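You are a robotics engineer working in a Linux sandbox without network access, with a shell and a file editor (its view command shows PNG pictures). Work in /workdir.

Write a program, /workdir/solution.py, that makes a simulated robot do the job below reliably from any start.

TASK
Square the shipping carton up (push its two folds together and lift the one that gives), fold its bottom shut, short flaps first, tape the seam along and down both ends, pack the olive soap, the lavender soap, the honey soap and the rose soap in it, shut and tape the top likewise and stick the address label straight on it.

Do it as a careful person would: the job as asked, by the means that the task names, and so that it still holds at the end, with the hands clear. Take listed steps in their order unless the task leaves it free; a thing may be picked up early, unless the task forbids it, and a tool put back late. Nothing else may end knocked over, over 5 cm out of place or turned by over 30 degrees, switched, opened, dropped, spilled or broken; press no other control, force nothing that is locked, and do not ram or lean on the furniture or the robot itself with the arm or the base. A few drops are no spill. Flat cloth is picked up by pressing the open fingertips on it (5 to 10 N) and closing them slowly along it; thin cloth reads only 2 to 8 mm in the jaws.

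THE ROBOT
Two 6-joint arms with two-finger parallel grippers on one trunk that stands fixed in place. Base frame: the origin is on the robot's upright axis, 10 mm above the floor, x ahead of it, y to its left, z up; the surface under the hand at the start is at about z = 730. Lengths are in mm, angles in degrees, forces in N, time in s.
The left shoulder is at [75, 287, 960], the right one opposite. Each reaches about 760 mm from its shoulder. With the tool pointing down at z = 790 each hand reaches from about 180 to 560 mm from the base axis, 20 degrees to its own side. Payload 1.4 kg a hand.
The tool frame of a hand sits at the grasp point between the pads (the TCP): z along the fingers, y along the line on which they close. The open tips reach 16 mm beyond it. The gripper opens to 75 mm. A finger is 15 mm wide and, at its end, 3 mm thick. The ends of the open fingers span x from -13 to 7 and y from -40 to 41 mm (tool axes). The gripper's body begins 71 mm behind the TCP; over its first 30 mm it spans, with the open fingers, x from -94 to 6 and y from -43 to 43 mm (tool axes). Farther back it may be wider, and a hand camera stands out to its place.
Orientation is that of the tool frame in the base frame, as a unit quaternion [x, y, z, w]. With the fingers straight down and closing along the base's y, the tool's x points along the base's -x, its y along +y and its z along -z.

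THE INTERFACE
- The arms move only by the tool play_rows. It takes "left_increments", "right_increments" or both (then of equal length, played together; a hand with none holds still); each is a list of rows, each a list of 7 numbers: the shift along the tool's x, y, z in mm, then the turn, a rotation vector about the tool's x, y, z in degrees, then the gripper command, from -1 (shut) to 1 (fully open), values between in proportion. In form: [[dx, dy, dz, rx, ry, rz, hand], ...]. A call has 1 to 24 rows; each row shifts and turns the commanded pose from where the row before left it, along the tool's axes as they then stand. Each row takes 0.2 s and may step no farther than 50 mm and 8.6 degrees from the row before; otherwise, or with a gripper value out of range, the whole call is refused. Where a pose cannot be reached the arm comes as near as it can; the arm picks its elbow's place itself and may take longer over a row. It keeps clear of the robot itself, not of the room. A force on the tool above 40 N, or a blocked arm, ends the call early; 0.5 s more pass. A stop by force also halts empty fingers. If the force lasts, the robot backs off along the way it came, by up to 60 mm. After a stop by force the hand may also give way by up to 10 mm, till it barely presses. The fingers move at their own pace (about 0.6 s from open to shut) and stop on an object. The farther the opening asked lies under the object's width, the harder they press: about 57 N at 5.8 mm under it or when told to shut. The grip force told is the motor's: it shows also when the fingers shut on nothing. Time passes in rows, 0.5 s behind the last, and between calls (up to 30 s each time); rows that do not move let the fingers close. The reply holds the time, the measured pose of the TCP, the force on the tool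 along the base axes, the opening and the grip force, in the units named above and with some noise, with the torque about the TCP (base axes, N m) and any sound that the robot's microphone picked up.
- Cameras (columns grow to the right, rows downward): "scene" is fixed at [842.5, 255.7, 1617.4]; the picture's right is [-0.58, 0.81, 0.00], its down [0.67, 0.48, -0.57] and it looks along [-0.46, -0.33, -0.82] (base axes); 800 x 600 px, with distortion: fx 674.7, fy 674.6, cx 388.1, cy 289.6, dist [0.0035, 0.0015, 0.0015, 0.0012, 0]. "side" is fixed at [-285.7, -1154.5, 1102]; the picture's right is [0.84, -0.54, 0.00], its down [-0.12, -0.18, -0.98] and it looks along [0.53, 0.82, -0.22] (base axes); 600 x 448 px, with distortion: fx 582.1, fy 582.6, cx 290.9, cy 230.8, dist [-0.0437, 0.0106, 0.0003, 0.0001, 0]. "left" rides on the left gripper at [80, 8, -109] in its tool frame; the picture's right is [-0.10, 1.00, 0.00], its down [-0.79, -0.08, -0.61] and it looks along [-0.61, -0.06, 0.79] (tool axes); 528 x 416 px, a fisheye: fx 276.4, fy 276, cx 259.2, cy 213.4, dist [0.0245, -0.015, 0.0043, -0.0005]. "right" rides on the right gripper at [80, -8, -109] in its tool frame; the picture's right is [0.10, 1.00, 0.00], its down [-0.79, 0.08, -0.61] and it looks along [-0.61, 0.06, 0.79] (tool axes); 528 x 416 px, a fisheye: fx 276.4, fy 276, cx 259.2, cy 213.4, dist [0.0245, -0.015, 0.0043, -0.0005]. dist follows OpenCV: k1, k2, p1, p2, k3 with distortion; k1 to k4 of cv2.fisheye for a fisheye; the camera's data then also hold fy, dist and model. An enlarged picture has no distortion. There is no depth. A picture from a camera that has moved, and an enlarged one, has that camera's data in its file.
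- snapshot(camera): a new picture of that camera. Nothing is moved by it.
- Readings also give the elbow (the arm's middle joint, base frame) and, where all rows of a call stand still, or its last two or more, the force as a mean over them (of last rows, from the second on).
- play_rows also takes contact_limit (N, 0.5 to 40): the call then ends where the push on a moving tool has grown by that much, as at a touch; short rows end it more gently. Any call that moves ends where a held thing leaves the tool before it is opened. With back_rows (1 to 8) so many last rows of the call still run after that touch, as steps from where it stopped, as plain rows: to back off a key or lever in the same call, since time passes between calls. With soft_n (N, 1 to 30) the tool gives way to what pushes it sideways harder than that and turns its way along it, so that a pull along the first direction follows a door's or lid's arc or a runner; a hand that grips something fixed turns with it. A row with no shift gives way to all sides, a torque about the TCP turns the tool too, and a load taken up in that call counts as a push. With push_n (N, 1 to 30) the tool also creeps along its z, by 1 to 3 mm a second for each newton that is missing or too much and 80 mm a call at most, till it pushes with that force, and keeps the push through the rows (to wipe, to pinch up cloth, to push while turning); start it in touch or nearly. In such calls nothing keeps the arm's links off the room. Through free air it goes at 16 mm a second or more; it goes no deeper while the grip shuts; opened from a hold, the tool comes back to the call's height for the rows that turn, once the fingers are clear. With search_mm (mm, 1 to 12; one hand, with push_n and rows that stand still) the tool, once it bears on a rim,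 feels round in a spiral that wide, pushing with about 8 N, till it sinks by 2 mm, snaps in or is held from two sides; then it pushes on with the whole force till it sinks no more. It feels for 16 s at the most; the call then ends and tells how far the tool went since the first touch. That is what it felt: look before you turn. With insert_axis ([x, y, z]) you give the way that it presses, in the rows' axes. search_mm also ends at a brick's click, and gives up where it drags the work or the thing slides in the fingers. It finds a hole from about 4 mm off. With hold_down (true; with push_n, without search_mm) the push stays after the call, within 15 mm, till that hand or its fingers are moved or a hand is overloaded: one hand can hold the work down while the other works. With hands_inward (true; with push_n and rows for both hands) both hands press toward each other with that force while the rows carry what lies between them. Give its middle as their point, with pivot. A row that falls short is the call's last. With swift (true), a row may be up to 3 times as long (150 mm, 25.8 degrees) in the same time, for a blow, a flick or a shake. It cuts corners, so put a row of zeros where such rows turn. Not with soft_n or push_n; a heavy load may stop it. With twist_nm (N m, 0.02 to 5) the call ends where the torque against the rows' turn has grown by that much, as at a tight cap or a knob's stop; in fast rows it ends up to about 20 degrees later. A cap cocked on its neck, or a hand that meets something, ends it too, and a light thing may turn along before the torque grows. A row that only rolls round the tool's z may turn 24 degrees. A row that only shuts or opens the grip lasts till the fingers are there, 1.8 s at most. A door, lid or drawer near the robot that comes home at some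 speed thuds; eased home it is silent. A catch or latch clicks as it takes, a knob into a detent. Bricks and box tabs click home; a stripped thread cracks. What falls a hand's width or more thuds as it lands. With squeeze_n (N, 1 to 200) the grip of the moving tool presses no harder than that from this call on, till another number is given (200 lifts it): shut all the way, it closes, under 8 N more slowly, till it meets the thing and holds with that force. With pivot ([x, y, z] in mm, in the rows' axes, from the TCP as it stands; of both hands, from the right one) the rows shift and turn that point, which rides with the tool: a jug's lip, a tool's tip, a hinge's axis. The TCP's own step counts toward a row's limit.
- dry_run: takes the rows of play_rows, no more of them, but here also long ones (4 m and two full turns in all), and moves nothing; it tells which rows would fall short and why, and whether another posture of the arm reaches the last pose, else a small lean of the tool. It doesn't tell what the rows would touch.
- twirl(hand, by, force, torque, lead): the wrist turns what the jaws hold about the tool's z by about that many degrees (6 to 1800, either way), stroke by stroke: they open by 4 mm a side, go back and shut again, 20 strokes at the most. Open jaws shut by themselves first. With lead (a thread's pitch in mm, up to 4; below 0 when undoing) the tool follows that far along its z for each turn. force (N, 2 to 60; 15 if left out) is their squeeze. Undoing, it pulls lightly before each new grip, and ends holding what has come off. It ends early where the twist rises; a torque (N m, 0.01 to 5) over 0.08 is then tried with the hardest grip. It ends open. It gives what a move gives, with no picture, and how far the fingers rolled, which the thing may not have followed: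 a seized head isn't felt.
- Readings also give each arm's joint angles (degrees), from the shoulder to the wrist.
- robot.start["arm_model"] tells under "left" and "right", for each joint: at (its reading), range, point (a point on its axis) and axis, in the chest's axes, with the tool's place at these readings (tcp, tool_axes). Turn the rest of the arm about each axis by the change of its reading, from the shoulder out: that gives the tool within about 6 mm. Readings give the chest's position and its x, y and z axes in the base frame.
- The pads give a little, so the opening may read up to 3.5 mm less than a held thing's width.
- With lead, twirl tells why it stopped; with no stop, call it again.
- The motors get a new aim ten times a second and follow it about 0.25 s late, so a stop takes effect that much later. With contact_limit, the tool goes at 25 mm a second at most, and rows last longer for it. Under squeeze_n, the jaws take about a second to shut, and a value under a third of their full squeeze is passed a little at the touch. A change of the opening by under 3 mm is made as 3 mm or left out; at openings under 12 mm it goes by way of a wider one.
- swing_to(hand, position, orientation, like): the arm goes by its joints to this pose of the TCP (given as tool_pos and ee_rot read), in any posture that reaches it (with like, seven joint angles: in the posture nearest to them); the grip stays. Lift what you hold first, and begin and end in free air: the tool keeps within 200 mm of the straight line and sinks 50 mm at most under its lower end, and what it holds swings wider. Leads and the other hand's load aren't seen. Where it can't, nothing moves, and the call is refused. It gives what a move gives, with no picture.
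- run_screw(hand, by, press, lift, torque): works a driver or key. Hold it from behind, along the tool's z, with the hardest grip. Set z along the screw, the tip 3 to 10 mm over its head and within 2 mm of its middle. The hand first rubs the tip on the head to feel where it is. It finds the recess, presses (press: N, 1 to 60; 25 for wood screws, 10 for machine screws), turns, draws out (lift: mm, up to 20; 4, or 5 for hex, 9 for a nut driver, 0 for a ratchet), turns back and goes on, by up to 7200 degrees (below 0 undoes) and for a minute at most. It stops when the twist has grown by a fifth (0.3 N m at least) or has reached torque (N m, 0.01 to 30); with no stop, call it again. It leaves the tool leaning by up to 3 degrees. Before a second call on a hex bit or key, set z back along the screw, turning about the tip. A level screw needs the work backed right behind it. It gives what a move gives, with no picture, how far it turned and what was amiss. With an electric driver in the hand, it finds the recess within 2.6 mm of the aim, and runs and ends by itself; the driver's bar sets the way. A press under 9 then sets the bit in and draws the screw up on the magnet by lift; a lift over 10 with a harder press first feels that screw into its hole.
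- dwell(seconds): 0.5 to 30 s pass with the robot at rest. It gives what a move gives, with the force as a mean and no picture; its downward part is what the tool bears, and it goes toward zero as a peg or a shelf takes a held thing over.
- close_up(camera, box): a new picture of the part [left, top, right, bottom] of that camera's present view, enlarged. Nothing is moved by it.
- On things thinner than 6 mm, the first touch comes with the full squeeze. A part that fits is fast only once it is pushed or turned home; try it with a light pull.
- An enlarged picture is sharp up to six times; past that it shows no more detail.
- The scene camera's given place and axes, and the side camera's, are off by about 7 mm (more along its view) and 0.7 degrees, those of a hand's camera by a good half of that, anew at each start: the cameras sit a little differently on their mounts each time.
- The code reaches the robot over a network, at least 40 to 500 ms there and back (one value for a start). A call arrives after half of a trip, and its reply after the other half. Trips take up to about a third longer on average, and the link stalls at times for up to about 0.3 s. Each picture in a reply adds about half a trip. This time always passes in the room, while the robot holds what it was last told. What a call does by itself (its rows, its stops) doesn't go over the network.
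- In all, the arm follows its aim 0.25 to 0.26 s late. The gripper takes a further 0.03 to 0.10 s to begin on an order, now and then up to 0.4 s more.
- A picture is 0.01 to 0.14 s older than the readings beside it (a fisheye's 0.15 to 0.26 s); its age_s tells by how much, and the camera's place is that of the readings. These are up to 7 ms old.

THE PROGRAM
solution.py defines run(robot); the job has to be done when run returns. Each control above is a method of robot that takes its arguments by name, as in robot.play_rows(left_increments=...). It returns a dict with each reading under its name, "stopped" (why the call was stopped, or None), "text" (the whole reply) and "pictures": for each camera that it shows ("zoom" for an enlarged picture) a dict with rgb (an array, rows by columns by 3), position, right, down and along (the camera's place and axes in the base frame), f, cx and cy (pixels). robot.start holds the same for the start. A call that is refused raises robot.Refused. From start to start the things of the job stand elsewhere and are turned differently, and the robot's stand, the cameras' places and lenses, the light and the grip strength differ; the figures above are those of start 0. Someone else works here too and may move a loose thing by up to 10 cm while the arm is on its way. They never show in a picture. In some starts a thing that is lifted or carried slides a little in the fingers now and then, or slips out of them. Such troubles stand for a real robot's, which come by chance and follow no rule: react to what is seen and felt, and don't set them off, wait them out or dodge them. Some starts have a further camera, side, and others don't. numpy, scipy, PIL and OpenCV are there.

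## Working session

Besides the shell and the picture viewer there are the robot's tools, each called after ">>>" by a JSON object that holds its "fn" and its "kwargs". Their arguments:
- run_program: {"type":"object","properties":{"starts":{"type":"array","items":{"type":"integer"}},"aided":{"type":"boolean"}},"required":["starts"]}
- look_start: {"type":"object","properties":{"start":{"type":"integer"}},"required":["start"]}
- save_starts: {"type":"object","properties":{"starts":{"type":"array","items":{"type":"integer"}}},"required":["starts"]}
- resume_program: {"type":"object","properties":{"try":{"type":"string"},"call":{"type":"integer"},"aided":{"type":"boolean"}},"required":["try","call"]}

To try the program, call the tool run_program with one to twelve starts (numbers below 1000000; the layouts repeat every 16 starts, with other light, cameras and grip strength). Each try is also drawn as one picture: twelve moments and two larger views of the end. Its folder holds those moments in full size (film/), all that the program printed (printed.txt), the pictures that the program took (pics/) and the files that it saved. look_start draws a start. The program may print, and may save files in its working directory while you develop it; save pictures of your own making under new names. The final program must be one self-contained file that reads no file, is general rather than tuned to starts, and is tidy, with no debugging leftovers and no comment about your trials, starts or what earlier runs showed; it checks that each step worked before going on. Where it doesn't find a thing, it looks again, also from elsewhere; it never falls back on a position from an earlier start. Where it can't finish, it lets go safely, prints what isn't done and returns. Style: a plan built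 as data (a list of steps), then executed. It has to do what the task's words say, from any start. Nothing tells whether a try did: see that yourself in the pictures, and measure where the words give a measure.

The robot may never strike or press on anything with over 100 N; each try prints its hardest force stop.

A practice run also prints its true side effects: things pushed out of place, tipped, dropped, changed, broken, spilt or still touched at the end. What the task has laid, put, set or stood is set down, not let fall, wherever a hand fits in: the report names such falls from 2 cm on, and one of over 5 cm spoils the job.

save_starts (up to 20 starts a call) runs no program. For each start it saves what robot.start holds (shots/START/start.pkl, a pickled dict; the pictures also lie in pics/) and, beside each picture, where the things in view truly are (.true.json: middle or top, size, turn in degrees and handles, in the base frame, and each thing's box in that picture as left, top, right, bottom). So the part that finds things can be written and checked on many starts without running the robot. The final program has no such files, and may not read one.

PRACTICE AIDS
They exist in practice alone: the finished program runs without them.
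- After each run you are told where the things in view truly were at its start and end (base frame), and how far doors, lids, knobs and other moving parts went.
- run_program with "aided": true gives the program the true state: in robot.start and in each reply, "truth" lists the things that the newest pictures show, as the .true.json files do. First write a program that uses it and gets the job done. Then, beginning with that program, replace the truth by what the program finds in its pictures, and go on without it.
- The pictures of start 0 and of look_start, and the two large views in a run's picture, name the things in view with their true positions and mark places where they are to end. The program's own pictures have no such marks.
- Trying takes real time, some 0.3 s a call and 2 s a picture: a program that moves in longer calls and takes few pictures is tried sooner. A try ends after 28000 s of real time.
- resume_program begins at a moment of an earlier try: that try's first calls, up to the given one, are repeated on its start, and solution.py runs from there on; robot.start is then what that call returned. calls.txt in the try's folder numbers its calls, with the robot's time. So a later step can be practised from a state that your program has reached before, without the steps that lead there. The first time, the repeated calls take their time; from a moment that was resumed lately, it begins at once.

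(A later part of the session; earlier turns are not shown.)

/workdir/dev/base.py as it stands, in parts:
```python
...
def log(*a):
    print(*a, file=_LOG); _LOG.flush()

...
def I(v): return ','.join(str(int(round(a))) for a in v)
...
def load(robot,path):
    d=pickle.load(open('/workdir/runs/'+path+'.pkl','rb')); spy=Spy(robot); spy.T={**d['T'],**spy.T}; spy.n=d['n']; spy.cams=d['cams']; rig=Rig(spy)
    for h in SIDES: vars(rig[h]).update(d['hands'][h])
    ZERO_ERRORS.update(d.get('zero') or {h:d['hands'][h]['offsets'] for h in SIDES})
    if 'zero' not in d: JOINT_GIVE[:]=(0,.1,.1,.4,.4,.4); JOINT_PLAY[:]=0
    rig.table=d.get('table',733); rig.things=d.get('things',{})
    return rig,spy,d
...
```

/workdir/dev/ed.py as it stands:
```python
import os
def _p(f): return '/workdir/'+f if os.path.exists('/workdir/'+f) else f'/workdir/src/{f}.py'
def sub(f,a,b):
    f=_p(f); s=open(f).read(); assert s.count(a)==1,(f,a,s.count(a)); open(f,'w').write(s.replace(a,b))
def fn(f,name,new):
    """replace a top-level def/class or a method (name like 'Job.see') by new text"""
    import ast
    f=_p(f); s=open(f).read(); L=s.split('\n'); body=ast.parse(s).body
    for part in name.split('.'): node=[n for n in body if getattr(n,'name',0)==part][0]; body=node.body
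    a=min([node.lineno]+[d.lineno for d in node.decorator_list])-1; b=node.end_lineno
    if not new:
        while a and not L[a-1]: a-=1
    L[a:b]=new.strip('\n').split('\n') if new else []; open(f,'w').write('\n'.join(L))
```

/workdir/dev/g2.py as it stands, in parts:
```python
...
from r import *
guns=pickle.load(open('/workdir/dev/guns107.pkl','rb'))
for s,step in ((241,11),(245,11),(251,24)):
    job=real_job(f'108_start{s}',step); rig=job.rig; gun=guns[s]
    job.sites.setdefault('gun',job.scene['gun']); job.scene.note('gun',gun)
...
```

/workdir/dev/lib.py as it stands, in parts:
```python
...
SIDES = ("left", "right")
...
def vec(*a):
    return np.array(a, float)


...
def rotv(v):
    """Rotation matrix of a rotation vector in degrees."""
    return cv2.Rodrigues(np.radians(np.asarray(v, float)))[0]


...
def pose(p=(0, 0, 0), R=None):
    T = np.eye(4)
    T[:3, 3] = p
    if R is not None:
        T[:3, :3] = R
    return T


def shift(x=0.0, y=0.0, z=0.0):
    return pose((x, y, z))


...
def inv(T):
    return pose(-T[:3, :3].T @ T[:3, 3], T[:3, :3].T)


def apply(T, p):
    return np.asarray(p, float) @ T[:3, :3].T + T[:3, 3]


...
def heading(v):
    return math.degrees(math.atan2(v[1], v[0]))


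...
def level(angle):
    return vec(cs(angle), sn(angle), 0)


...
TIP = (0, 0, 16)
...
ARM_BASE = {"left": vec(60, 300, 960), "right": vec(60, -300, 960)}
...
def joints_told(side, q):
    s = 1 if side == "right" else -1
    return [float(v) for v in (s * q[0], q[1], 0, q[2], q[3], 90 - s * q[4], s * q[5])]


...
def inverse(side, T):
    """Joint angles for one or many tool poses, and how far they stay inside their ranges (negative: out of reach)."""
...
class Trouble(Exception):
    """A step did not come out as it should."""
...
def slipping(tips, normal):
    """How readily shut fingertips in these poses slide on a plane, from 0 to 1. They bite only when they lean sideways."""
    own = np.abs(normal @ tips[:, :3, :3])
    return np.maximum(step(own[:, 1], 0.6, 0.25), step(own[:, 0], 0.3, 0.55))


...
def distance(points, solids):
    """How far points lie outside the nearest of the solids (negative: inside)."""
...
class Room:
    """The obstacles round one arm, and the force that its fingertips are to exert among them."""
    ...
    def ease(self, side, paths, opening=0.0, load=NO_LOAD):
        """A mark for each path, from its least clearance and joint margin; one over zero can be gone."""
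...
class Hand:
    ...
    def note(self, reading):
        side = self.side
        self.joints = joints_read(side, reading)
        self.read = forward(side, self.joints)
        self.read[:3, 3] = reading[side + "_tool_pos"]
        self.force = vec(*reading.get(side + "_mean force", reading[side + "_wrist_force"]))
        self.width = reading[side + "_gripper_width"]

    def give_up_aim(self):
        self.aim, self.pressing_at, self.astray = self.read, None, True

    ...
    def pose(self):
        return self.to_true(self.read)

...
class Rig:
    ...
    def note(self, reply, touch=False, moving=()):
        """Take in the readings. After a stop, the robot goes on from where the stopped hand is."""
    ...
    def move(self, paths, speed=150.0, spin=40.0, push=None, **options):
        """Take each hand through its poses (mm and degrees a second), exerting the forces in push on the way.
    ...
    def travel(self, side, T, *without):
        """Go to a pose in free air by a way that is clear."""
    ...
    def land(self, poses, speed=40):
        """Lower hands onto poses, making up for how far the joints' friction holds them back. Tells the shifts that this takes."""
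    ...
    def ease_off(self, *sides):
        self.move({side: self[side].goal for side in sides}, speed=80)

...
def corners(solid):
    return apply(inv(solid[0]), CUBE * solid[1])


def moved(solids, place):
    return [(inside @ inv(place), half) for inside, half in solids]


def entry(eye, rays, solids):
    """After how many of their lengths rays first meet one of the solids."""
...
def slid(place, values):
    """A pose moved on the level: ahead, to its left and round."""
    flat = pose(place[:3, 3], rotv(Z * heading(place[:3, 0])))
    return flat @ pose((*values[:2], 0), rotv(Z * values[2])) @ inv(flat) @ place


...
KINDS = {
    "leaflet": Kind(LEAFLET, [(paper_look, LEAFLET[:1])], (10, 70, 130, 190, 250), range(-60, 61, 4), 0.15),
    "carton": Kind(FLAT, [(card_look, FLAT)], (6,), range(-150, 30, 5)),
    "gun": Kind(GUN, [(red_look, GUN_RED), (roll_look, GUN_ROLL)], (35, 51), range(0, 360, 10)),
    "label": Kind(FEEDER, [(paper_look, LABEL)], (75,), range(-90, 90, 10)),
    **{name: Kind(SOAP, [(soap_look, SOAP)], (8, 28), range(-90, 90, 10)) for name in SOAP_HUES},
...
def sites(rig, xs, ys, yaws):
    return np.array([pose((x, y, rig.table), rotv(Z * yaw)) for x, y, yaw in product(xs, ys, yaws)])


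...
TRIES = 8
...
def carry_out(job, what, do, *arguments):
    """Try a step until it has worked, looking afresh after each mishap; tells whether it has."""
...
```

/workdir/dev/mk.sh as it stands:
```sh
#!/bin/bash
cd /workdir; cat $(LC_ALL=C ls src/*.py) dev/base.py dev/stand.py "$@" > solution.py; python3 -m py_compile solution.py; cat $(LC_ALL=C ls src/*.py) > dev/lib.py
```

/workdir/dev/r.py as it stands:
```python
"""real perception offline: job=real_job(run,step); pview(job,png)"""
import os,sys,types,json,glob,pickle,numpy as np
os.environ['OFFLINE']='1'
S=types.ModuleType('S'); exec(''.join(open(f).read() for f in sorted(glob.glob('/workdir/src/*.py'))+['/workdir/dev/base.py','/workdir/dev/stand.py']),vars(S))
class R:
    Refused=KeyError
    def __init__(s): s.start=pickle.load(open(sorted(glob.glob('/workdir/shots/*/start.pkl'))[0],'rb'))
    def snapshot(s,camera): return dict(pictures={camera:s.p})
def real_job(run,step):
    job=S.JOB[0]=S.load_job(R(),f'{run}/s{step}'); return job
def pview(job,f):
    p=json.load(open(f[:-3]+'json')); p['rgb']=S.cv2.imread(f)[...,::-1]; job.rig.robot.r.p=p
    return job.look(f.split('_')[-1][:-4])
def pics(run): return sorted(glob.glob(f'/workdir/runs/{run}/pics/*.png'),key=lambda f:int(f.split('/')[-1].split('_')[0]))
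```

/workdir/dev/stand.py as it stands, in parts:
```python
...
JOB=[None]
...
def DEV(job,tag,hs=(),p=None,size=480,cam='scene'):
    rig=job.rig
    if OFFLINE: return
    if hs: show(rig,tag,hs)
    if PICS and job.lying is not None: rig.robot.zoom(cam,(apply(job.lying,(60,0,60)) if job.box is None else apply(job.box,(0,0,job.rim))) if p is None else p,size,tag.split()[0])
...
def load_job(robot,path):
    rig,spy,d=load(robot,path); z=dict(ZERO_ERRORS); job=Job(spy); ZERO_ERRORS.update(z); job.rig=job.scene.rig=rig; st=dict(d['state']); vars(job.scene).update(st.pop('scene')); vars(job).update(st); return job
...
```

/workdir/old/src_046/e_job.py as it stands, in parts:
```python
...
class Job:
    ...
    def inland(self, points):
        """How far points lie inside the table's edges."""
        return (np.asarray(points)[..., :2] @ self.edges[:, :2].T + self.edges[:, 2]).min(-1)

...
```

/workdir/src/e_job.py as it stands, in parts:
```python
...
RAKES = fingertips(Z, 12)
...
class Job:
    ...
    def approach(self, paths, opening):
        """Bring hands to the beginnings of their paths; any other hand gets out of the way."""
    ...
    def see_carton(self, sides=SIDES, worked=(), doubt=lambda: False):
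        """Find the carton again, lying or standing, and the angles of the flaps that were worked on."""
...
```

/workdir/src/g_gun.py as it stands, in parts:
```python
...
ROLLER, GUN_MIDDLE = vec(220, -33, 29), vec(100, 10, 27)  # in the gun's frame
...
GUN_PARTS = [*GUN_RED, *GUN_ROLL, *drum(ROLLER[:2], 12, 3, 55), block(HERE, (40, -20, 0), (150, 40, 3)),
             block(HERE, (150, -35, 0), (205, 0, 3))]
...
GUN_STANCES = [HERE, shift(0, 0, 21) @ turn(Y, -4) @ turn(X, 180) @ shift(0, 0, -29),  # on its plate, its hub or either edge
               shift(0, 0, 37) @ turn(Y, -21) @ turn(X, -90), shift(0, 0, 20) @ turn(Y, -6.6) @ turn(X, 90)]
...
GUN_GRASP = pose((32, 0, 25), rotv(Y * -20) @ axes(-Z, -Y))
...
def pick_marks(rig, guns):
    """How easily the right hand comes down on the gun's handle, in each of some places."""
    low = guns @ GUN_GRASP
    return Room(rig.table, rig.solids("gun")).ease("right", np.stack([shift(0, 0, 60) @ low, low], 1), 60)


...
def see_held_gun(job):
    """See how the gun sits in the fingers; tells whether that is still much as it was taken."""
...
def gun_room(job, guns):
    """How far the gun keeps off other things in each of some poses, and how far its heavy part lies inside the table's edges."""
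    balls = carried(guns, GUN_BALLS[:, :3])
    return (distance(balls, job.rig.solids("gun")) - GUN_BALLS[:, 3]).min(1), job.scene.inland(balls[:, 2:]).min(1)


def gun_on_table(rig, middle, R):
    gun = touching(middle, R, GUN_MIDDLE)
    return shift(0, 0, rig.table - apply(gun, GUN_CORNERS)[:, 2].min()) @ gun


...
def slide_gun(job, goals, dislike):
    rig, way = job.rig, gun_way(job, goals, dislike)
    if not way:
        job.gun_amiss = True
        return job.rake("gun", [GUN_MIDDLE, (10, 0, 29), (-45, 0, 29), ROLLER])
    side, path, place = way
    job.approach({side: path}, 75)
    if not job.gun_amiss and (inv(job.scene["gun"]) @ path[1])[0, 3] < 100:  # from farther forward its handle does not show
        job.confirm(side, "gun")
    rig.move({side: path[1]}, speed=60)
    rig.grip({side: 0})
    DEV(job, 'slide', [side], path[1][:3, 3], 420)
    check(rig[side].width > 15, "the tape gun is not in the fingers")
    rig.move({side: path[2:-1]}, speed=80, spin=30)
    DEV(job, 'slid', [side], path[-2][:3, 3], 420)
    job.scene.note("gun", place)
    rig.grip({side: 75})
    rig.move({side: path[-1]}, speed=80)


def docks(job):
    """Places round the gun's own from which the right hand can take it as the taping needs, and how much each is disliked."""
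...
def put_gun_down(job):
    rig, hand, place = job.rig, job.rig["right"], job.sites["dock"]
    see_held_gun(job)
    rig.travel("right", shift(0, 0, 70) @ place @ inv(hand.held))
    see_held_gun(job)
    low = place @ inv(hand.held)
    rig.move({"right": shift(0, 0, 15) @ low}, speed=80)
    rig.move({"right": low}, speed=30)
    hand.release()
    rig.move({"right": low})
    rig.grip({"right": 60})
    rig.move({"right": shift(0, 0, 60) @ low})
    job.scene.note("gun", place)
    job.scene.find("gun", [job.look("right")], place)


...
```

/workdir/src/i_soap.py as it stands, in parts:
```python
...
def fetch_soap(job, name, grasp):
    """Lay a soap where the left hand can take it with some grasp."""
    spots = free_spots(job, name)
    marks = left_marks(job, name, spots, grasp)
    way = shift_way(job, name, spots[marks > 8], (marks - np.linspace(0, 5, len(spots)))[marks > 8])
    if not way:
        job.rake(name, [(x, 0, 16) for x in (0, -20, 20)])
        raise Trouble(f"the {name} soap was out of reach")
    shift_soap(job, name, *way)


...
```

```bash
cd /workdir; python3 - <<'E'
import sys; sys.path.insert(0,'dev')
from ed import *
fn('src/e_job.py','Job.rake','''    def pulls(self, name, points):
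        """Hands, points of a thing, and the directions away from the robot against which there is room to draw it."""
        outline, others = np.vstack([corners(solid) for solid in self.rig.things[name]]), self.rig.solids(name)
        for veer, point, side in product((0, -20, 20, -40, 40, -65, 65), apply(self.scene[name], points), SIDES):
            way = level(heading(point - ARM_BASE[side]) + veer)
            before, after = (distance(outline - far * way, others).min() for far in (0, 70))
            if after >= min(before, 5) and self.scene.inland(point - 90 * way) > 10:
                yield side, point, way

    def rake(self, name, points):
        """Draw a thing toward the robot, with shut fingertips set down behind one of its points; tells whether a hand could."""
        rig = self.rig
        itself, others = Room(rig.table, rig.things[name]), Room(rig.table, rig.solids(name))
        for brush, (side, point, way), behind in product((0, 4), self.pulls(name, points), range(35, 96, 10)):
            paths = np.array([shift(*(point + far * way)[:2], rig.table + up)
                              for far, up in ((behind, 80), (behind, 14), (-50, 14), (-35, 14), (-35, 80))]) @ RAKES[:, None]
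            paths = paths[inverse(side, paths[:, 1])[1] > 2]
            marks = np.minimum(itself.ease(side, paths[:, :2]) + brush, others.ease(side, paths))
            if marks.max(initial=0) > 3:
                path = paths[np.where(marks > 3, marks - 30 * paths[:, 0, 2, 2], -99).argmax()]
                log('  rake', side[0], I(point), round(heading(way)), behind, 'tilt', round(math.degrees(math.acos(-path[0, 2, 2]))))
                self.approach({side: path}, 0)
                rig.move({side: path[1:]}, speed=60)
                DEV(self, 'raked', [side], point, 420)
                self.scene.note(name, pose(-70 * way) @ self.scene[name])
                return True
        return False

    def paw(self, name, solids, middle, force):
        """Draw a thing toward the robot, under shut fingertips that press on its top."""
        rig, solids = self.rig, moved(solids, self.scene[name])
        itself, others = Room(rig.table, solids), Room(rig.table, rig.solids(name))
        for least, nearer, (side, point, way) in product((10, 2), (0, 15, 30), self.pulls(name, [middle])):
            drop, beside = (entry(point - far * way + 200 * Z, -Z, solids) for far in (nearer, nearer + 10))
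            if not drop < 200 or not beside < drop + 6:
                continue
            paths = np.array([pose(point - (nearer + far) * way + (200 - drop + up) * Z)
                              for far, up in ((0, 50), (0, 0), (90, 0), (90, 50))]) @ RAKES[:, None]
            paths = paths[inverse(side, paths[:, 1])[1] > 1]
            marks = np.minimum(itself.ease(side, shift(0, 0, 15) @ paths[:, :2]), others.ease(side, paths))
            if marks.max(initial=0) > least:
                path = paths[np.where(marks > least, marks - 15 * paths[:, 0, 2, 2] - 20 * slipping(paths[:, 0], Z), -99).argmax()]
                log('  paw', side[0], I(point), round(heading(way)), nearer, 'tilt', round(math.degrees(math.acos(-path[0, 2, 2]))), 'slip', slipping(path[:1], Z))
                self.approach({side: path}, 0)
                lower = rig.land({side: path[1]})[side]
                for T, pull in ((path[1], 0), (path[2], 0.4)):
                    rig.move({side: lower @ T}, speed=40, spin=20, push={side: (-force * (Z + pull * way), TIP)})
                    DEV(self, 'pawed', [side], point, 420)
                rig.ease_off(side)
                rig.move({side: path[3]})
                return self.scene.note(name, pose(-70 * way) @ self.scene[name])
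        raise Trouble(f"no hand can move the {name}")
''')
sub('src/g_gun.py','''        return job.rake("gun", [GUN_MIDDLE, (10, 0, 29), (-45, 0, 29), ROLLER])
''','''        return job.rake("gun", [GUN_MIDDLE, (10, 0, 29), (-45, 0, 29), ROLLER]) or job.paw("gun", GUN_PARTS, (115, 25, 29), 12)
''')
sub('src/i_soap.py','''        job.rake(name, [(x, 0, 16) for x in (0, -20, 20)])
''','''        if not job.rake(name, [(x, 0, 16) for x in (0, -20, 20)]):
            job.paw(name, KINDS[name].solids, (0, 0, 16), 6)
''')
E
grep -n "SOAP_ON_SIDE\|on_side" src/*.py | cut -c1-190
cat > dev/exp2.py <<'E'
def run(robot):
    best=None
    s,step={0:(241,11),1:(245,11),2:(251,24)}[int(np.argmin([abs(robot.start['time_s']-t) for t in (710,1019,1264)]))]
    job=JOB[0]=load_job(robot,f'108_start{s}/s{step}'); rig=job.rig
    for h in rig.hands.values(): h.note(robot.start); h.give_up_aim(); h.opening=h.width
    for side in SIDES:
        h=rig[side]; rig.note(rig.robot.swing_to(hand=side, position=h.aim[:3, 3].tolist(), like=joints_told(side, h.joints), orientation=Rotation.from_matrix(h.aim[:3, :3]).as_quat().tolist()))
    job.sites.setdefault('gun',job.scene['gun']); job.sites.setdefault('dock',job.scene['gun']); job.gun_amiss=True
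    job.scene.note('gun',pickle.load(open('/workdir/dev/guns107.pkl','rb'))[s])
    global TRIES; TRIES=2
    job.see_carton()
    log('ok',carry_out(job,'secure',secure_gun))
E
dev/mk.sh dev/exp2.py
cat > dev/g3.py <<'E'
import sys,pickle,time; sys.path.insert(0,'/workdir/dev')
from r import *
guns=pickle.load(open('/workdir/dev/guns107.pkl','rb'))
for s,step in ((241,11),(245,11),(251,24)):
    job=real_job(f'108_start{s}',step); rig=job.rig; gun=guns[s]
    job.sites.setdefault('gun',job.scene['gun']); job.scene.note('gun',gun)
    def stop(*a): raise KeyError
    job.approach=stop; t=time.time()
    try: S.slide_gun(job,*S.docks(job))
    except Exception as e: print(s,repr(e),time.time()-t)
E
python3 dev/g3.py
```

```text
src/dd_things.py:26:SOAP_ON_SIDE = [block(HERE, (-44, -16.5, 0), (44, 16.5, 53))]
src/dd_things.py:105:            on_side = settle(views, [(shapes[0][0], SOAP_ON_SIDE)], place)
src/dd_things.py:106:            place, shown, amiss = on_side if on_side[2] < amiss / 2 else (place, shown, amiss)
  paw r 707,-498,765 -17 0 tilt 44 slip [0.]
241 KeyError() 1.8427400588989258
  paw r 681,-412,789 -10 0 tilt 36 slip [0.]
245 KeyError() 8.333169221878052
  slide r 393,-633,770 0,0,11 at 219,-31,42 tilt 53
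251 KeyError() 0.23580479621887207
```

>>> {"fn": "resume_program", "kwargs": {"try": "107_start241", "call": 369, "aided": true}}

```text
start 241: the program ran to its end; ended at 859 s after 86 calls; force stops 0; side effects: so gun is still touched; picture: runs/109_start241/film.png
truly, at the start (base frame, mm): shipping carton middle [369.0, -261.0, 737.0], turned -77.0 degrees; olive soap middle [380.0, -52.0, 751.0], turned -85.0 degrees; shipping carton inside top [331.0, -270.0, 813.0], turned -77.0 degrees; lavender soap middle [382.0, 39.0, 751.0], turned -7.0 degrees; honey soap middle [490.0, -16.0, 751.0], turned -8.0 degrees; rose soap middle [453.0, 138.0, 751.0], turned -119.0 degrees; address label middle [627.0, -72.0, 810.0], turned -121.0 degrees; shipping carton left wall middle [361.0, -227.0, 743.0], turned to 2.0 degrees (shut 90.0, open 0.0); shipping carton left bottom flap middle [283.0, -245.0, 743.0], turned to 0.0 degrees (shut 90.0, open 0.0); shipping carton front bottom flap middle [288.0, -280.0, 737.0], turned to 0.0 degrees (shut 90.0, open 0.0); shipping carton left top flap middle [439.0, -208.0, 743.0], turned to 0.0 degrees (shut 90.0, open 0.0); shipping carton front top flap middle [451.0, -242.0, 737.0], turned to 0.0 degrees (shut 90.0, open 0.0); shipping carton back wall middle [404.0, -407.0, 746.0], turned to 178.0 degrees (shut 90.0, open 0.0); shipping carton back bottom flap middle [322.0, -426.0, 746.0], turned to 0.0 degrees (shut 90.0, open 0.0); shipping carton back top flap middle [485.0, -387.0, 746.0], turned to 0.0 degrees (shut 90.0, open 0.0); shipping carton right wall middle [412.0, -441.0, 739.0], turned to 2.0 degrees (shut 90.0, open 0.0)
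truly, at the end (base frame, mm): shipping carton middle [360.0, -206.0, 856.0], turned -60.0 degrees; olive soap middle [380.0, 222.0, 751.0], turned 69.0 degrees; shipping carton inside top [426.0, -167.0, 896.0], turned -60.0 degrees; lavender soap middle [361.0, 87.0, 751.0], turned -90.0 degrees; honey soap middle [541.0, 222.0, 751.0], turned 50.0 degrees; rose soap middle [453.0, 138.0, 751.0], turned -119.0 degrees; address label middle [627.0, -72.0, 810.0], turned -121.0 degrees; red tape gun middle [247.0, -319.0, 1046.0], turned 179.0 degrees; shipping carton front bottom flap middle [386.0, -191.0, 925.0], turned to 53.0 degrees (shut 90.0, open 0.0); shipping carton right bottom flap middle [466.0, -233.0, 899.0], turned to 88.7 degrees (shut 90.0, open 0.0); shipping carton left bottom flap middle [389.0, -107.0, 899.0], turned to 88.7 degrees (shut 90.0, open 0.0); shipping carton back bottom flap middle [469.0, -149.0, 925.0], turned to 52.6 degrees (shut 90.0, open 0.0); shipping carton right wall middle [484.0, -267.0, 856.0], turned to 87.5 degrees (shut 90.0, open 0.0); shipping carton left wall middle [371.0, -74.0, 856.0], turned to 87.5 degrees (shut 90.0, open 0.0); shipping carton front top flap middle [360.0, -206.0, 773.0], turned to 1.0 degrees (shut 90.0, open 0.0); shipping carton back wall middle [495.0, -134.0, 856.0], turned to 92.5 degrees (shut 90.0, open 0.0)
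truly, parts that move: shipping carton left wall turns from 90 (shut) to 0 (open) degrees: 2 at the start, 2 to 135 on the way, 87.5 at the end; shipping carton left bottom flap turns from 90 (shut) to 0 (open) degrees: 0 at the start, 0 to 115 on the way, 88.7 at the end; shipping carton front bottom flap turns from 90 (shut) to 0 (open) degrees: 0 at the start, -1.9 to 90.3 on the way, 53 at the end; shipping carton left top flap turns from 90 (shut) to 0 (open) degrees: 0 at the start, 0 to 3.5 on the way, 1.2 at the end; shipping carton front top flap turns from 90 (shut) to 0 (open) degrees: 0 at the start, -0.5 to 1.4 on the way, 1 at the end; shipping carton back wall turns from 90 (shut) to 0 (open) degrees: 178 at the start, 45 to 178 on the way, 92.5 at the end; shipping carton back bottom flap turns from 90 (shut) to 0 (open) degrees: 0 at the start, -5.6 to 90.3 on the way, 52.6 at the end; shipping carton back top flap turns from 90 (shut) to 0 (open) degrees: 0 at the start, 0 to 3.7 on the way, 0.3 at the end
Could not secure: the right hand has not got where it should
Could not secure: the carton is not to be made out
```

>>> {"fn": "resume_program", "kwargs": {"try": "107_start245", "call": 441, "aided": true}}

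```text
start 245: the program ran to its end; ended at 1262 s after 106 calls; force stops 0; side effects: so gun is still touched; picture: runs/110_start245/film.png
truly, at the start (base frame, mm): shipping carton middle [401.0, -272.0, 732.0], turned -91.0 degrees; olive soap middle [611.0, -16.0, 747.0], turned 19.0 degrees; shipping carton inside top [361.0, -271.0, 809.0], turned -91.0 degrees; lavender soap middle [478.0, 59.0, 747.0], turned -28.0 degrees; honey soap middle [386.0, 126.0, 747.0], turned -104.0 degrees; rose soap middle [430.0, -64.0, 747.0], turned -99.0 degrees; address label middle [609.0, -186.0, 806.0], turned -88.0 degrees; shipping carton left bottom flap middle [322.0, -235.0, 739.0], turned to 0.0 degrees (shut 90.0, open 0.0); shipping carton front bottom flap middle [317.0, -270.0, 732.0], turned to 0.0 degrees (shut 90.0, open 0.0); shipping carton left wall middle [402.0, -237.0, 739.0], turned to 2.0 degrees (shut 90.0, open 0.0); shipping carton left top flap middle [482.0, -239.0, 739.0], turned to 0.0 degrees (shut 90.0, open 0.0); shipping carton back bottom flap middle [314.0, -420.0, 741.0], turned to 0.0 degrees (shut 90.0, open 0.0); shipping carton front top flap middle [485.0, -274.0, 732.0], turned to 0.0 degrees (shut 90.0, open 0.0); shipping carton back wall middle [397.0, -422.0, 741.0], turned to 178.0 degrees (shut 90.0, open 0.0); shipping carton right bottom flap middle [317.0, -455.0, 735.0], turned to -0.0 degrees (shut 90.0, open 0.0); shipping carton right wall middle [397.0, -457.0, 735.0], turned to 2.0 degrees (shut 90.0, open 0.0)
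truly, at the end (base frame, mm): shipping carton middle [343.0, -253.0, 852.0], turned -61.0 degrees; olive soap middle [456.0, 234.0, 747.0], turned 69.0 degrees; shipping carton inside top [411.0, -215.0, 892.0], turned -61.0 degrees; lavender soap middle [536.0, 195.0, 747.0], turned 70.0 degrees; honey soap middle [621.0, 117.0, 747.0], turned -32.0 degrees; rose soap middle [657.0, 239.0, 747.0], turned -9.0 degrees; address label middle [609.0, -186.0, 806.0], turned -88.0 degrees; red tape gun middle [386.0, -310.0, 1074.0], turned 33.0 degrees; shipping carton front bottom flap middle [370.0, -238.0, 921.0], turned to 52.9 degrees (shut 90.0, open 0.0); shipping carton right bottom flap middle [449.0, -282.0, 895.0], turned to 88.7 degrees (shut 90.0, open 0.0); shipping carton back bottom flap middle [454.0, -198.0, 921.0], turned to 52.7 degrees (shut 90.0, open 0.0); shipping carton right wall middle [466.0, -316.0, 852.0], turned to 87.7 degrees (shut 90.0, open 0.0); shipping carton left bottom flap middle [375.0, -154.0, 895.0], turned to 88.7 degrees (shut 90.0, open 0.0); shipping carton left wall middle [358.0, -120.0, 852.0], turned to 87.7 degrees (shut 90.0, open 0.0); shipping carton back wall middle [481.0, -183.0, 852.0], turned to 92.3 degrees (shut 90.0, open 0.0); shipping carton front top flap middle [344.0, -252.0, 768.0], turned to 0.8 degrees (shut 90.0, open 0.0)
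truly, parts that move: shipping carton left bottom flap turns from 90 (shut) to 0 (open) degrees: 0 at the start, 0 to 114.5 on the way, 88.7 at the end; shipping carton front bottom flap turns from 90 (shut) to 0 (open) degrees: 0 at the start, -1.8 to 90.3 on the way, 52.9 at the end; shipping carton left wall turns from 90 (shut) to 0 (open) degrees: 2 at the start, 2 to 133.9 on the way, 87.7 at the end; shipping carton left top flap turns from 90 (shut) to 0 (open) degrees: 0 at the start, -0.5 to 4.7 on the way, -0.5 at the end; shipping carton back bottom flap turns from 90 (shut) to 0 (open) degrees: 0 at the start, -6.5 to 90.3 on the way, 52.7 at the end; shipping carton front top flap turns from 90 (shut) to 0 (open) degrees: 0 at the start, -2.9 to 1.2 on the way, 0.8 at the end; shipping carton back wall turns from 90 (shut) to 0 (open) degrees: 178 at the start, 46.1 to 178 on the way, 92.3 at the end; shipping carton right bottom flap turns from 90 (shut) to 0 (open) degrees: -0 at the start, -0.1 to 112 on the way, 88.7 at the end
Could not secure: the right hand has not got where it should
```

```bash
cd /workdir; cut -c1-170 runs/109_start241/log.txt; echo; cut -c1-170 runs/110_start245/log.txt; ls -l --time-style=full-iso runs/109_start241/ runs/110_start245 | awk '{print $7,$9}' | cut -c1-8,19- | grep -v rec_
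```

```text
  [245] carton r 430,-165,-60 d -27,9,-2 a 88,52,88,52 true 89,53,89,53 sh 87/88 q 86/4
  [251] gun r d 0,1,0 q 56/3
  paw r 706,-498,765 -17 0 tilt 44 slip [0.]
   lag 1
[257] pawed |r 689,-497,795 e58,-18,60 17d F-1,1,20 w0.0
[260] pawed |r 604,-469,795 e85,-24,66 24d F5,-2,19 w0.0
  [270] gun r d 11,19,0 q 68/3
  slide r 485,-646,763 0,0,21 at 219,-31,42 tilt 53
[274] slide |r 660,-359,779 e0,-1,1 1d F0,0,2 w24.3
[276] slid |r 611,-640,779 e0,2,0 1d F-5,3,1 w24.3
  [285] gun r d 7,26,-6 q 68/3
  [288] gun r d -1,0,0 q 87/1
  [292] held -10,14,6 q 66/0
  [293] held -10,14,6 q 66/0
  [294] right SHORT: row 1 (row 1: joint 6 at its end (1 is at the shoulder); short by 4.0 mm and 1.0 degrees)
TROUBLE [295] the right hand has not got where it should @secure_gun>put_gun_down
  [298] right SHORT: row 1 (row 1: joint 6 at its end (1 is at the shoulder); short by 13.0 mm and 3.0 degrees)
  [300] held -10,14,7 q 66/0
  [307] carton r 431,-178,-64 d 12,-6,-5 a 16,72,88,-50 true 89,53,89,53 sh 87/88 q 37/35
  [312] carton l 435,-180,-60 d 3,3,4 a 92,92,92,54 true 89,53,89,53 sh 77/88 q 58/23
  [315] carton r 425,-163,-59 d -19,0,1 a 86,54,90,50 true 89,53,89,53 sh 77/88 q 50/26
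TROUBLE [315] the carton is not to be made out @
  [320] held -10,12,9 q 66/0
  [321] right SHORT: row 8 (row 8: joint 6 at its end (1 is at the shoulder); short by 39.0 mm and 8.0 degrees)
ok False

  [285] carton r 414,-227,-62 d 9,-22,10 a 88,52,88,54 true 89,53,89,53 sh 88/88 q 84/1
  [291] gun r d 0,0,0 q 62/1
  paw r 682,-411,789 -10 0 tilt 36 slip [0.]
   lag 2
[296] pawed |r 668,-405,848 e52,-9,48 15d F0,0,18 w0.0
[299] pawed |r 573,-391,845 e76,-16,50 20d F5,-2,21 w0.0
  [309] gun r d 2,0,0 q 72/2
  rake r 598,-411,772 53 75 tilt 28
[314] raked |r 570,-435,825 e-1,1,-2 1d F2,-1,-1 w0.0
  [322] gun r d -9,1,1 q 67/1
  slide r 420,-605,772 85,40,49 at 89,53,29 tilt 29
[326] slide |r 553,-491,814 e-2,1,0 0d F-1,1,2 w53.5
[328] slid |r 412,-619,815 e-1,1,0 1d F-4,2,-1 w53.5
  [337] gun r d -1,0,0 q 71/2
  slide r 447,-634,782 34,8,26 at 32,2,29 tilt 2
[341] slide |r 386,-661,757 e-1,2,1 0d F-1,0,1 w45.7
[343] slid |r 390,-664,774 e-1,7,-5 2d F0,0,0 w45.7
  [352] gun r d 2,-1,1 q 70/3
  [355] gun r d 1,-1,1 q 88/0
  [359] held 4,5,12 q 67/0
  [360] held 4,5,12 q 67/0
  [361] right SHORT: row 4 (row 4: joint 6 at its end (1 is at the shoulder); short by 5.0 mm and 1.0 degrees)
TROUBLE [362] the right hand has not got where it should @secure_gun>put_gun_down
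  [369] held 4,5,12 q 67/0
  [370] right SHORT: row 1 (row 1: joint 6 at its end (1 is at the shoulder); short by 3.0 mm and 2.0 degrees)
  [377] carton r 415,-224,-63 d -1,3,0 a 88,64,88,-16 true 89,53,89,53 sh 88/88 q 53/27
  [381] carton l 413,-224,-61 d -1,-2,1 a 90,54,90,52 true 89,53,89,53 sh 89/88 q 68/17
  [385] carton r 413,-225,-61 d 0,0,0 a 92,54,90,54 true 89,53,89,53 sh 89/88 q 62/18
ok True
 
 
08:15:25 000_scene_pawed.png
08:15:29 001_scene_pawed.png
08:15:56 002_scene_slide.png
08:16:03 003_scene_slid.png
08:16:40 004_scene_fail.png
08:17:38 005_scene_fail.png
00:00:00 calls.txt
08:18:32 film
00:00:00 film.png
08:17:59 log.txt
08:17:44 pics
08:17:34 printed.txt
08:05:08 solution.py
 
 
 
08:33:49 000_scene_pawed.png
08:33:56 001_scene_pawed.png
08:34:43 002_scene_raked.png
08:35:18 003_scene_slide.png
08:35:27 004_scene_slid.png
08:36:01 005_scene_slide.png
08:36:09 006_scene_slid.png
08:36:53 007_scene_fail.png
00:00:00 calls.txt
08:38:55 film
00:00:00 film.png
08:38:15 log.txt
08:38:12 pics
08:36:51 printed.txt
08:18:56 solution.py
```

```bash
cd /workdir; grep -h "held" runs/106_*/log.txt runs/108_*/log.txt | grep -v "held thing" | awk '{print $3}' | tr '\n' ' ' | fold -w 200; echo; grep -h "slide \|held" runs/108_start241/log.txt runs/108_start245/log.txt| cut -c1-100; grep -n "def slid" -A4 src/*.py; sed -n 88,131p src/dd_things.py
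```

```text
-8,-10,4 -8,-14,2 -5,-19,1 -6,-15,3 -10,-2,4 -10,-6,2 -10,-6,3 -10,-2,3 -45,14,10 -2,1,13 -4,1,13 -2,-4,12 1,-4,11 -19,9,13 -21,10,13 -20,5,11 -18,8,11 -14,12,6 -16,12,5 -15,14,4 -14,18,5 -49,9,6 -46,
2,5 -48,6,5 -48,12,7 20,-22,4 19,-24,5 24,-34,5 21,-24,5 24,-24,5 28,-32,6 25,-29,6 22,-21,6 9,-14,7 45,18,8 48,16,8 48,20,7 -22,-2,11 -19,42,10 -16,39,10 11,-9,6 6,2,8 5,4,8 -15,-5,8 -4,-2,8 -4,-9,8 
-4,-8,8 -5,-1,8 4,8,7 9,28,8 9,31,8 24,58,8 12,-14,7 12,-18,6 15,-21,7 12,-12,8 1,-11,9 0,-12,8 1,-18,8 2,-12,8 -2,4,11 -5,2,11 -4,2,14 -2,6,14 4,-4,11 1,-5,11 5,-5,15 5,-2,14 -10,0,11 -9,0,12 -9,1,13
 -9,0,14 -12,-6,12 -10,-6,13 -10,-6,15 -11,-5,15 -10,-5,0 -10,-8,0 50,-5,3 50,-1,3 -1,-8,1 -1,-9,2 -2,-6,5 0,-8,4 12,30,6 14,52,4 16,50,0 16,54,1 -1,11,3 -1,9,2 0,6,0 36,59,3 -1,6,8 -4,9,9 -1,2,9 -1,8
,9 10,11,7 9,14,8 9,12,8 11,11,8 9,2,8 10,-4,7 11,-5,7 10,0,8 -9,21,6 -8,16,6 -6,16,6 49,12,7 -22,-4,12 -22,-9,11 -24,-5,13 -20,-5,13 25,-15,5 24,-12,6 92,-20,2 94,-21,1 20,-25,9 20,-25,9 20,-28,7 20,
-24,7 
#4 [110] 188s slide the flat carton within reach
  slide r 506,-571,763 0,0,31 at 31,0,31 tilt 27
[250] slide |r 456,-631,769 e-1,-1,3 0d F-1,1,1 w21.8
  [264] held 9,2,8 q 63/0
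  [272] held 10,-4,7 q 62/0
  [292] held 11,-5,7 q 62/0
  [295] held 10,0,8 q 62/0
  [542] held -9,21,6 q 66/0
  [550] held -8,16,6 q 66/0
  [570] held -6,16,6 q 66/0
  [573] held 49,12,7 q 56/0
#4 [143] 282s slide the flat carton within reach
  slide r 479,-605,758 0,0,27 at 31,0,31 tilt 36
[302] slide |r 423,-690,761 e-1,1,0 1d F-1,2,0 w21.8
  [316] held -22,-4,12 q 71/0
  [324] held -22,-9,11 q 71/0
  [344] held -24,-5,13 q 71/0
  [347] held -20,-5,13 q 71/0
  [548] stopped in row 4 (left hand): the held thing left the tool
TROUBLE [548] stopped in row 4 (left hand): the held thing left the tool; the commanded pose is now 
src/d_see.py:230:def slid(place, values):
src/d_see.py-231-    """A pose moved on the level: ahead, to its left and round."""
src/d_see.py-232-    flat = pose(place[:3, 3], rotv(Z * heading(place[:3, 0])))
src/d_see.py-233-    return flat @ pose((*values[:2], 0), rotv(Z * values[2])) @ inv(flat) @ place
src/d_see.py-234-
--
src/g_gun.py:185:def slide_gun(job, goals, dislike):
src/g_gun.py-186-    rig, way = job.rig, gun_way(job, goals, dislike)
src/g_gun.py-187-    if not way:
src/g_gun.py-188-        job.gun_amiss = True
src/g_gun.py-189-        return job.rake("gun", [GUN_MIDDLE, (10, 0, 29), (-45, 0, 29), ROLLER]) or job.paw("gun", GUN_PARTS, (115, 25, 29), 12)
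        for view in views:
            view.tints = tints(view, self.casts[view.side])
        self.corner = table_corner(views, self.rig.table, [])
        self.note("walls", self.corner, WALLS)

    def place_of(self, name, views, near):
        kind, where = KINDS[name], {}
        middle = None if near is None else near[:3, 3] + kind.heights[0] * Z
        shapes = [(self.layers(name, views, look, middle), solids) for look, solids in kind.looks]
        place, shown, amiss = None, 0, 1
        if near is not None:
            where["area"] = np.add.outer(near[:2, 3], (-130, 130))
            place, shown, amiss = settle(views, shapes, near)
        if shown < 0.6 or amiss > 0.04:
            other = settle(views, shapes, search(views, shapes, kind.heights, self.rig.table, yaws=kind.yaws, **where))
            place, shown, amiss = other if other[1] - 3 * other[2] > shown - 3 * amiss + 0.05 else (place, shown, amiss)
        if name in SOAP_HUES and amiss > 0.06:
            on_side = settle(views, [(shapes[0][0], SOAP_ON_SIDE)], place)
            place, shown, amiss = on_side if on_side[2] < amiss / 2 else (place, shown, amiss)
        log_fit(self, name, views, near, place, shown, amiss)
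        return place if shown > kind.least and amiss < 0.2 * shown else None

    def which_soap(self, tint, place, sought):
        """Of two soaps that are much alike, it is rather the one that is sought, lay there or has not been seen yet.

        Glare bleaches rose and lavender, but not the other two."""
        def unlikeness(name):
            off = abs(wrap(SOAP_HUES[name] - heading(tint)))
            off += (90 * (name in YELLOWISH) - off) * step(np.linalg.norm(tint), 0.2, 0)
            return off - 25 * (name == sought) - (40 * (apart(self[name], place)[0] < 20) if name in self.places else 25)

        return min(SOAP_HUES, key=unlikeness)

    def find(self, name, views, near=None):
        """Note where a thing is, anywhere or near a pose; tells whether it was found."""
        for _ in SOAP_HUES:
            place = self.place_of(name, views, near)
            if place is None:
                break
            found = self.which_soap(soap_tint(views, place), place, name) if name in SOAP_HUES else name
            self.note(found, place)
            if found == name:
                return True
        return False
```

```bash
cd /workdir; python3 - <<'E'
import sys; sys.path.insert(0,'dev')
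from ed import *
sub('src/g_gun.py','''    rig, hand, place = job.rig, job.rig["right"], job.sites["dock"]
    see_held_gun(job)
    rig.travel(''','''    """Lay the gun where it was taken up, turned a little if the wrist needs that."""
    rig, hand = job.rig, job.rig["right"]
    see_held_gun(job)
    places = np.array([slid(job.sites["dock"], (0, 0, by)) for by in (0, 10, -10, 20, -20, 35)])
    place = places[np.minimum(pick_marks(rig, places @ inv(GUN_GRASP @ hand.held)), 3).argmax()]
    rig.travel(''')
E
cat > dev/g4.py <<'E'
import sys,pickle,time,io; sys.path.insert(0,'/workdir/dev')
from r import *
seed=int(sys.argv[1]); n=int(sys.argv[2]); only=[int(a) for a in sys.argv[3:]]
runs=[('108_start241',11),('108_start245',11),('108_start251',24),('106_start212',11),('106_start214',24),('106_start218',11),('106_start222',24),('106_start223',11)]
for k in (only or range(seed,seed+n)):
    rng=np.random.default_rng(k); run,step=runs[k%len(runs)]
    job=real_job(run,step); rig=job.rig; job.sites.setdefault('gun',job.scene['gun']); job.gun_amiss=True
    while True:
        st=rng.choice(4,p=(.5,.2,.2,.1)); stance=S.GUN_STANCES[st]; mid=S.vec(rng.uniform(260,780),rng.uniform(-800,0),0)
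        gun=S.pose((*mid[:2],rig.table),S.rotv(S.Z*rng.uniform(0,360)))@S.pose(-S.apply(stance,S.GUN_MIDDLE)*(1,1,0))@stance
        c,i=S.gun_room(job,gun[None])
        if c[0]>-8 and i[0]>0 and np.linalg.norm((mid-S.ARM_BASE['right'])[:2])<730: break
    job.scene.note('gun',gun); lines=[]
    S.log=lambda *a:(lines.append(a[0].strip()),only and print(*a))
    job.approach=lambda *a:None; rig.move=lambda *a,**k:None; rig.grip=lambda *a:None; rig.land=lambda p:{s:np.eye(4) for s in p}
    t=time.time(); res='LOOP'
    try:
        for _ in range(12):
            g=job.scene['gun']
            if min(abs(g[2,:3]-T[2,:3]).max() for T in S.GUN_STANCES)>0.03:
                T=min(S.GUN_STANCES,key=lambda T:np.linalg.norm(g[2,:3]-T[2,:3])); g=S.gun_on_table(rig,S.apply(g,S.GUN_MIDDLE),S.rotv(S.Z*S.heading(g[:,0]))@T[:3,:3]); job.scene.note('gun',g)
            if g[2,2]>0.9 and S.pick_marks(rig,g[None])[0]>3: res='ok'; break
            S.slide_gun(job,*S.docks(job))
    except S.Trouble as e: res='FAIL'
    print(k,res,run,'st',st,S.I(mid[:2]),'r',round(np.linalg.norm((mid-S.ARM_BASE['right'])[:2])),'yaw',round(S.heading(gun[:,0])),'clear',round(c[0]),' '.join(lines),round(time.time()-t),'s',flush=True)
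E
export OMP_NUM_THREADS=1 OPENBLAS_NUM_THREADS=1; (timeout 170 python3 dev/g4.py 0 40 > dev/mc0.txt 2>&1 &) ; timeout 170 python3 dev/g4.py 100 40 > dev/mc1.txt 2>&1; cat dev/mc0.txt dev/mc1.txt | grep -v " ok " ; cat dev/mc?.txt | wc -l; grep -h "paw" dev/mc?.txt | grep " ok "
```

```text
0 FAIL 108_start241 st 1 400,-767 r 578 yaw 6 clear 258 slide 1 s
1 FAIL 108_start245 st 0 670,-557 r 662 yaw 163 clear -7 slide 1 s
2 FAIL 108_start251 st 1 639,-650 r 676 yaw 20 clear 74 slide 0 s
4 FAIL 106_start214 st 2 543,-78 r 531 yaw 172 clear -3 slide slide 1 s
5 FAIL 106_start218 st 0 459,-473 r 435 yaw 16 clear 69 slide 2 s
6 FAIL 106_start222 st 1 324,-759 r 529 yaw -54 clear 188 slide 1 s
7 FAIL 106_start223 st 2 503,-558 r 513 yaw 100 clear 133 slide 1 s
8 FAIL 108_start241 st 2 463,-450 r 430 yaw 134 clear 36 slide 2 s
9 FAIL 108_start245 st 2 736,-112 r 702 yaw -29 clear 3 slide 1 s
10 FAIL 108_start251 st 1 331,-249 r 275 yaw -57 clear 81 slide 1 s
11 FAIL 106_start212 st 3 583,-505 r 562 yaw -176 clear 67 slide 1 s
12 FAIL 106_start214 st 0 394,-466 r 373 yaw 163 clear 97 slide 0 s
13 FAIL 106_start218 st 2 705,-151 r 662 yaw 94 clear -6 slide 1 s
14 FAIL 106_start222 st 1 276,-677 r 434 yaw -46 clear 99 slide 1 s
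16 FAIL 108_start241 st 1 484,-725 r 600 yaw 125 clear 216 slide 1 s
17 FAIL 108_start245 st 2 344,-354 r 289 yaw 133 clear 11 slide 1 s
19 FAIL 106_start212 st 2 540,-431 r 498 yaw -16 clear 43 slide 2 s
20 FAIL 106_start214 st 0 500,-703 r 596 yaw -172 clear 188 slide 0 s
21 FAIL 106_start218 st 3 612,-642 r 649 yaw -118 clear 9 rake rake slide 2 s
23 FAIL 106_start223 st 1 594,-697 r 665 yaw 41 clear 30 rake slide 1 s
25 FAIL 108_start245 st 0 260,-627 r 383 yaw 132 clear 92 slide 1 s
26 FAIL 108_start251 st 0 382,-746 r 550 yaw -103 clear 287 slide 2 s
27 FAIL 106_start212 st 1 423,-703 r 543 yaw 116 clear 257 slide 1 s
28 FAIL 106_start214 st 1 668,-537 r 653 yaw -65 clear 46 slide 0 s
30 FAIL 106_start222 st 0 571,-725 r 664 yaw -12 clear 17 slide 0 s
31 FAIL 106_start223 st 1 281,-759 r 509 yaw 64 clear 243 slide 1 s
32 FAIL 108_start241 st 0 558,-498 r 536 yaw 116 clear 85 slide 1 s
33 FAIL 108_start245 st 0 556,-74 r 545 yaw 92 clear 6 paw 12 s
34 FAIL 108_start251 st 3 321,-490 r 322 yaw -27 clear 19 slide 1 s
36 FAIL 106_start214 st 0 334,-537 r 362 yaw 147 clear 98 slide 0 s
37 FAIL 106_start218 st 2 604,-745 r 703 yaw -107 clear 55 rake slide 1 s
39 FAIL 106_start223 st 1 540,-691 r 620 yaw 110 clear 107 slide 1 s
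100 FAIL 106_start214 st 2 570,-569 r 577 yaw 15 clear 107 slide 2 s
101 FAIL 106_start218 st 1 453,-756 r 602 yaw 90 clear 240 rake slide 11 s
102 FAIL 106_start222 st 3 386,-713 r 526 yaw 124 clear 123 slide 1 s
103 FAIL 106_start223 st 0 377,-654 r 475 yaw -50 clear 140 slide 1 s
104 FAIL 108_start241 st 2 620,-627 r 648 yaw 45 clear 68 slide 1 s
105 FAIL 108_start245 st 0 398,-540 r 414 yaw -175 clear 149 slide 1 s
106 FAIL 108_start251 st 3 281,-702 r 459 yaw 167 clear 211 slide 1 s
107 FAIL 106_start212 st 0 300,-468 r 293 yaw -4 clear 7 slide 2 s
108 FAIL 106_start214 st 2 589,-706 r 666 yaw 126 clear 226 slide 0 s
109 FAIL 106_start218 st 1 361,-679 r 484 yaw -179 clear 209 slide 1 s
110 FAIL 106_start222 st 0 548,-102 r 527 yaw 103 clear -5 rake 8 s
112 FAIL 108_start241 st 0 429,-619 r 488 yaw -86 clear 112 slide 1 s
114 FAIL 108_start251 st 2 334,-453 r 314 yaw -107 clear 107 slide 2 s
115 FAIL 106_start212 st 0 321,-299 r 261 yaw 148 clear 7 slide 1 s
116 FAIL 106_start214 st 1 571,-560 r 573 yaw -163 clear 26 slide 0 s
117 FAIL 106_start218 st 2 342,-317 r 283 yaw 130 clear 25 slide 2 s
118 FAIL 106_start222 st 0 700,-120 r 665 yaw 172 clear -6 rake 7 s
119 FAIL 106_start223 st 0 353,-609 r 426 yaw -14 clear 131 slide 1 s
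120 FAIL 108_start241 st 2 290,-599 r 377 yaw -125 clear 133 slide 2 s
121 FAIL 108_start245 st 3 430,-588 r 469 yaw -168 clear 125 slide 2 s
122 FAIL 108_start251 st 2 351,-498 r 352 yaw 75 clear 180 slide 2 s
123 FAIL 106_start212 st 1 288,-624 r 396 yaw 66 clear 153 slide 1 s
125 FAIL 106_start218 st 2 517,-488 r 494 yaw 65 clear 101 slide 1 s
126 FAIL 106_start222 st 0 510,-657 r 574 yaw 105 clear 3 rake 5 s
127 FAIL 106_start223 st 0 369,-561 r 404 yaw -32 clear 79 slide 1 s
128 FAIL 108_start241 st 1 506,-453 r 471 yaw 145 clear 59 slide 1 s
129 FAIL 108_start245 st 2 672,-72 r 653 yaw 129 clear -3 paw paw rake rake slide slide slide rake slide 44 s
130 FAIL 108_start251 st 0 301,-555 r 351 yaw 147 clear 72 slide 1 s
131 FAIL 106_start212 st 1 573,-374 r 518 yaw 54 clear 2 slide 1 s
132 FAIL 106_start214 st 0 678,-204 r 626 yaw -42 clear 0 paw 29 s
133 FAIL 106_start218 st 3 526,-511 r 512 yaw -153 clear 31 slide 2 s
134 FAIL 106_start222 st 0 481,-732 r 603 yaw -120 clear 47 slide 0 s
135 FAIL 106_start223 st 2 566,-355 r 509 yaw 59 clear 32 slide 1 s
136 FAIL 108_start241 st 0 297,-707 r 471 yaw 134 clear 179 slide 0 s
137 FAIL 108_start245 st 2 403,-458 r 378 yaw -135 clear 25 slide 2 s
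138 FAIL 108_start251 st 1 668,-352 r 611 yaw -22 clear 3 slide 0 s
80
```

```bash
cd /workdir; python3 - <<'E'
s=open('dev/g4.py').read()
s=s.replace("    t=time.time(); res","    rig['left'].width=rig['right'].width=22\n    t=time.time(); res").replace("res='FAIL'","res='FAIL '+str(e)[:8]")
open('dev/g4.py','w').write(s)
E
export OMP_NUM_THREADS=1 OPENBLAS_NUM_THREADS=1; (timeout 150 python3 dev/g4.py 0 50 > dev/mc0.txt 2>&1 &) ; timeout 150 python3 dev/g4.py 100 29 > dev/mc1.txt 2>&1; cat dev/mc0.txt dev/mc1.txt | grep -v " ok " ; cat dev/mc?.txt | wc -l; grep -h "paw" dev/mc?.txt | grep " ok "
```

```text
9 FAIL no hand  108_start245 st 2 736,-112 r 702 yaw -29 clear 3 slide 1 s
33 FAIL no hand  108_start245 st 0 556,-74 r 545 yaw 92 clear 6 paw 12 s
110 FAIL no hand  106_start222 st 0 548,-102 r 527 yaw 103 clear -5 rake 8 s
118 FAIL no hand  106_start222 st 0 700,-120 r 665 yaw 172 clear -6 rake 7 s
126 FAIL no hand  106_start222 st 0 510,-657 r 574 yaw 105 clear 3 rake 5 s
64
```

```bash
cd /workdir; python3 dev/g4.py 0 0 126 110; python3 - <<'E'
import sys; sys.path.insert(0,'/workdir/dev')
from r import *
job=real_job('106_start222',24); print({k:(S.I(v[:2,3]),round(S.heading(v[:,0]))) for k,v in job.scene.places.items()},S.I(job.box[:2,3]),S.heading(job.box[:,0]))
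E
python3 dev/strip.py /workdir/solution.py
```

```text
  rake r 542,-741,780 -107 45 tilt 44
126 FAIL no hand  106_start222 st 0 510,-657 r 574 yaw 105 clear 3 rake 5 s
  rake r 563,25,780 98 65 tilt 28
110 FAIL no hand  106_start222 st 0 548,-102 r 527 yaw 103 clear -5 rake 8 s
{'walls': ('506,483', -31), 'leaflet': ('649,-413', -32), 'carton': ('260,-146', -116), 'gun': ('178,-538', 12), 'label': ('609,62', -31), 'olive': ('461,289', 70), 'lavender': ('438,189', -90), 'rose': ('562,208', -90), 'honey': ('581,348', 70)} 408,-164 -52.062500000000064
undefined []
unused [] attrs []
 local table_look {'bright'}
3242 lines; long []
twice []
```

```bash
cd /workdir; python3 dev/strip.py /workdir/solution.py; grep -c "DEV_\|log(" solution.py; grep -n "def paw" solution.py; cp solution.py old/clean_111.py; cp -r src old/src_111; ls runs | tail -3
```

```text
undefined []
unused [] attrs []
 local table_look {'bright'}
3242 lines; long []
twice []
2
1555:    def paw(self, name, solids, middle, force):
108_start251
109_start241
110_start245
```

```bash
cd /workdir; grep -n "DEV_\|log(" solution.py; cmp solution.py old/clean_111.py && echo same; python3 -c "import ast;ast.parse(open('solution.py').read())"; ls runs | tail -2
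```

```text
777:        light = np.log(rgb.sum(2) + 15)
936:    light = np.log(cv2.GaussianBlur(view.rgb.astype(np.float32), (0, 0), 0.6) + 10)
same
109_start241
110_start245
```

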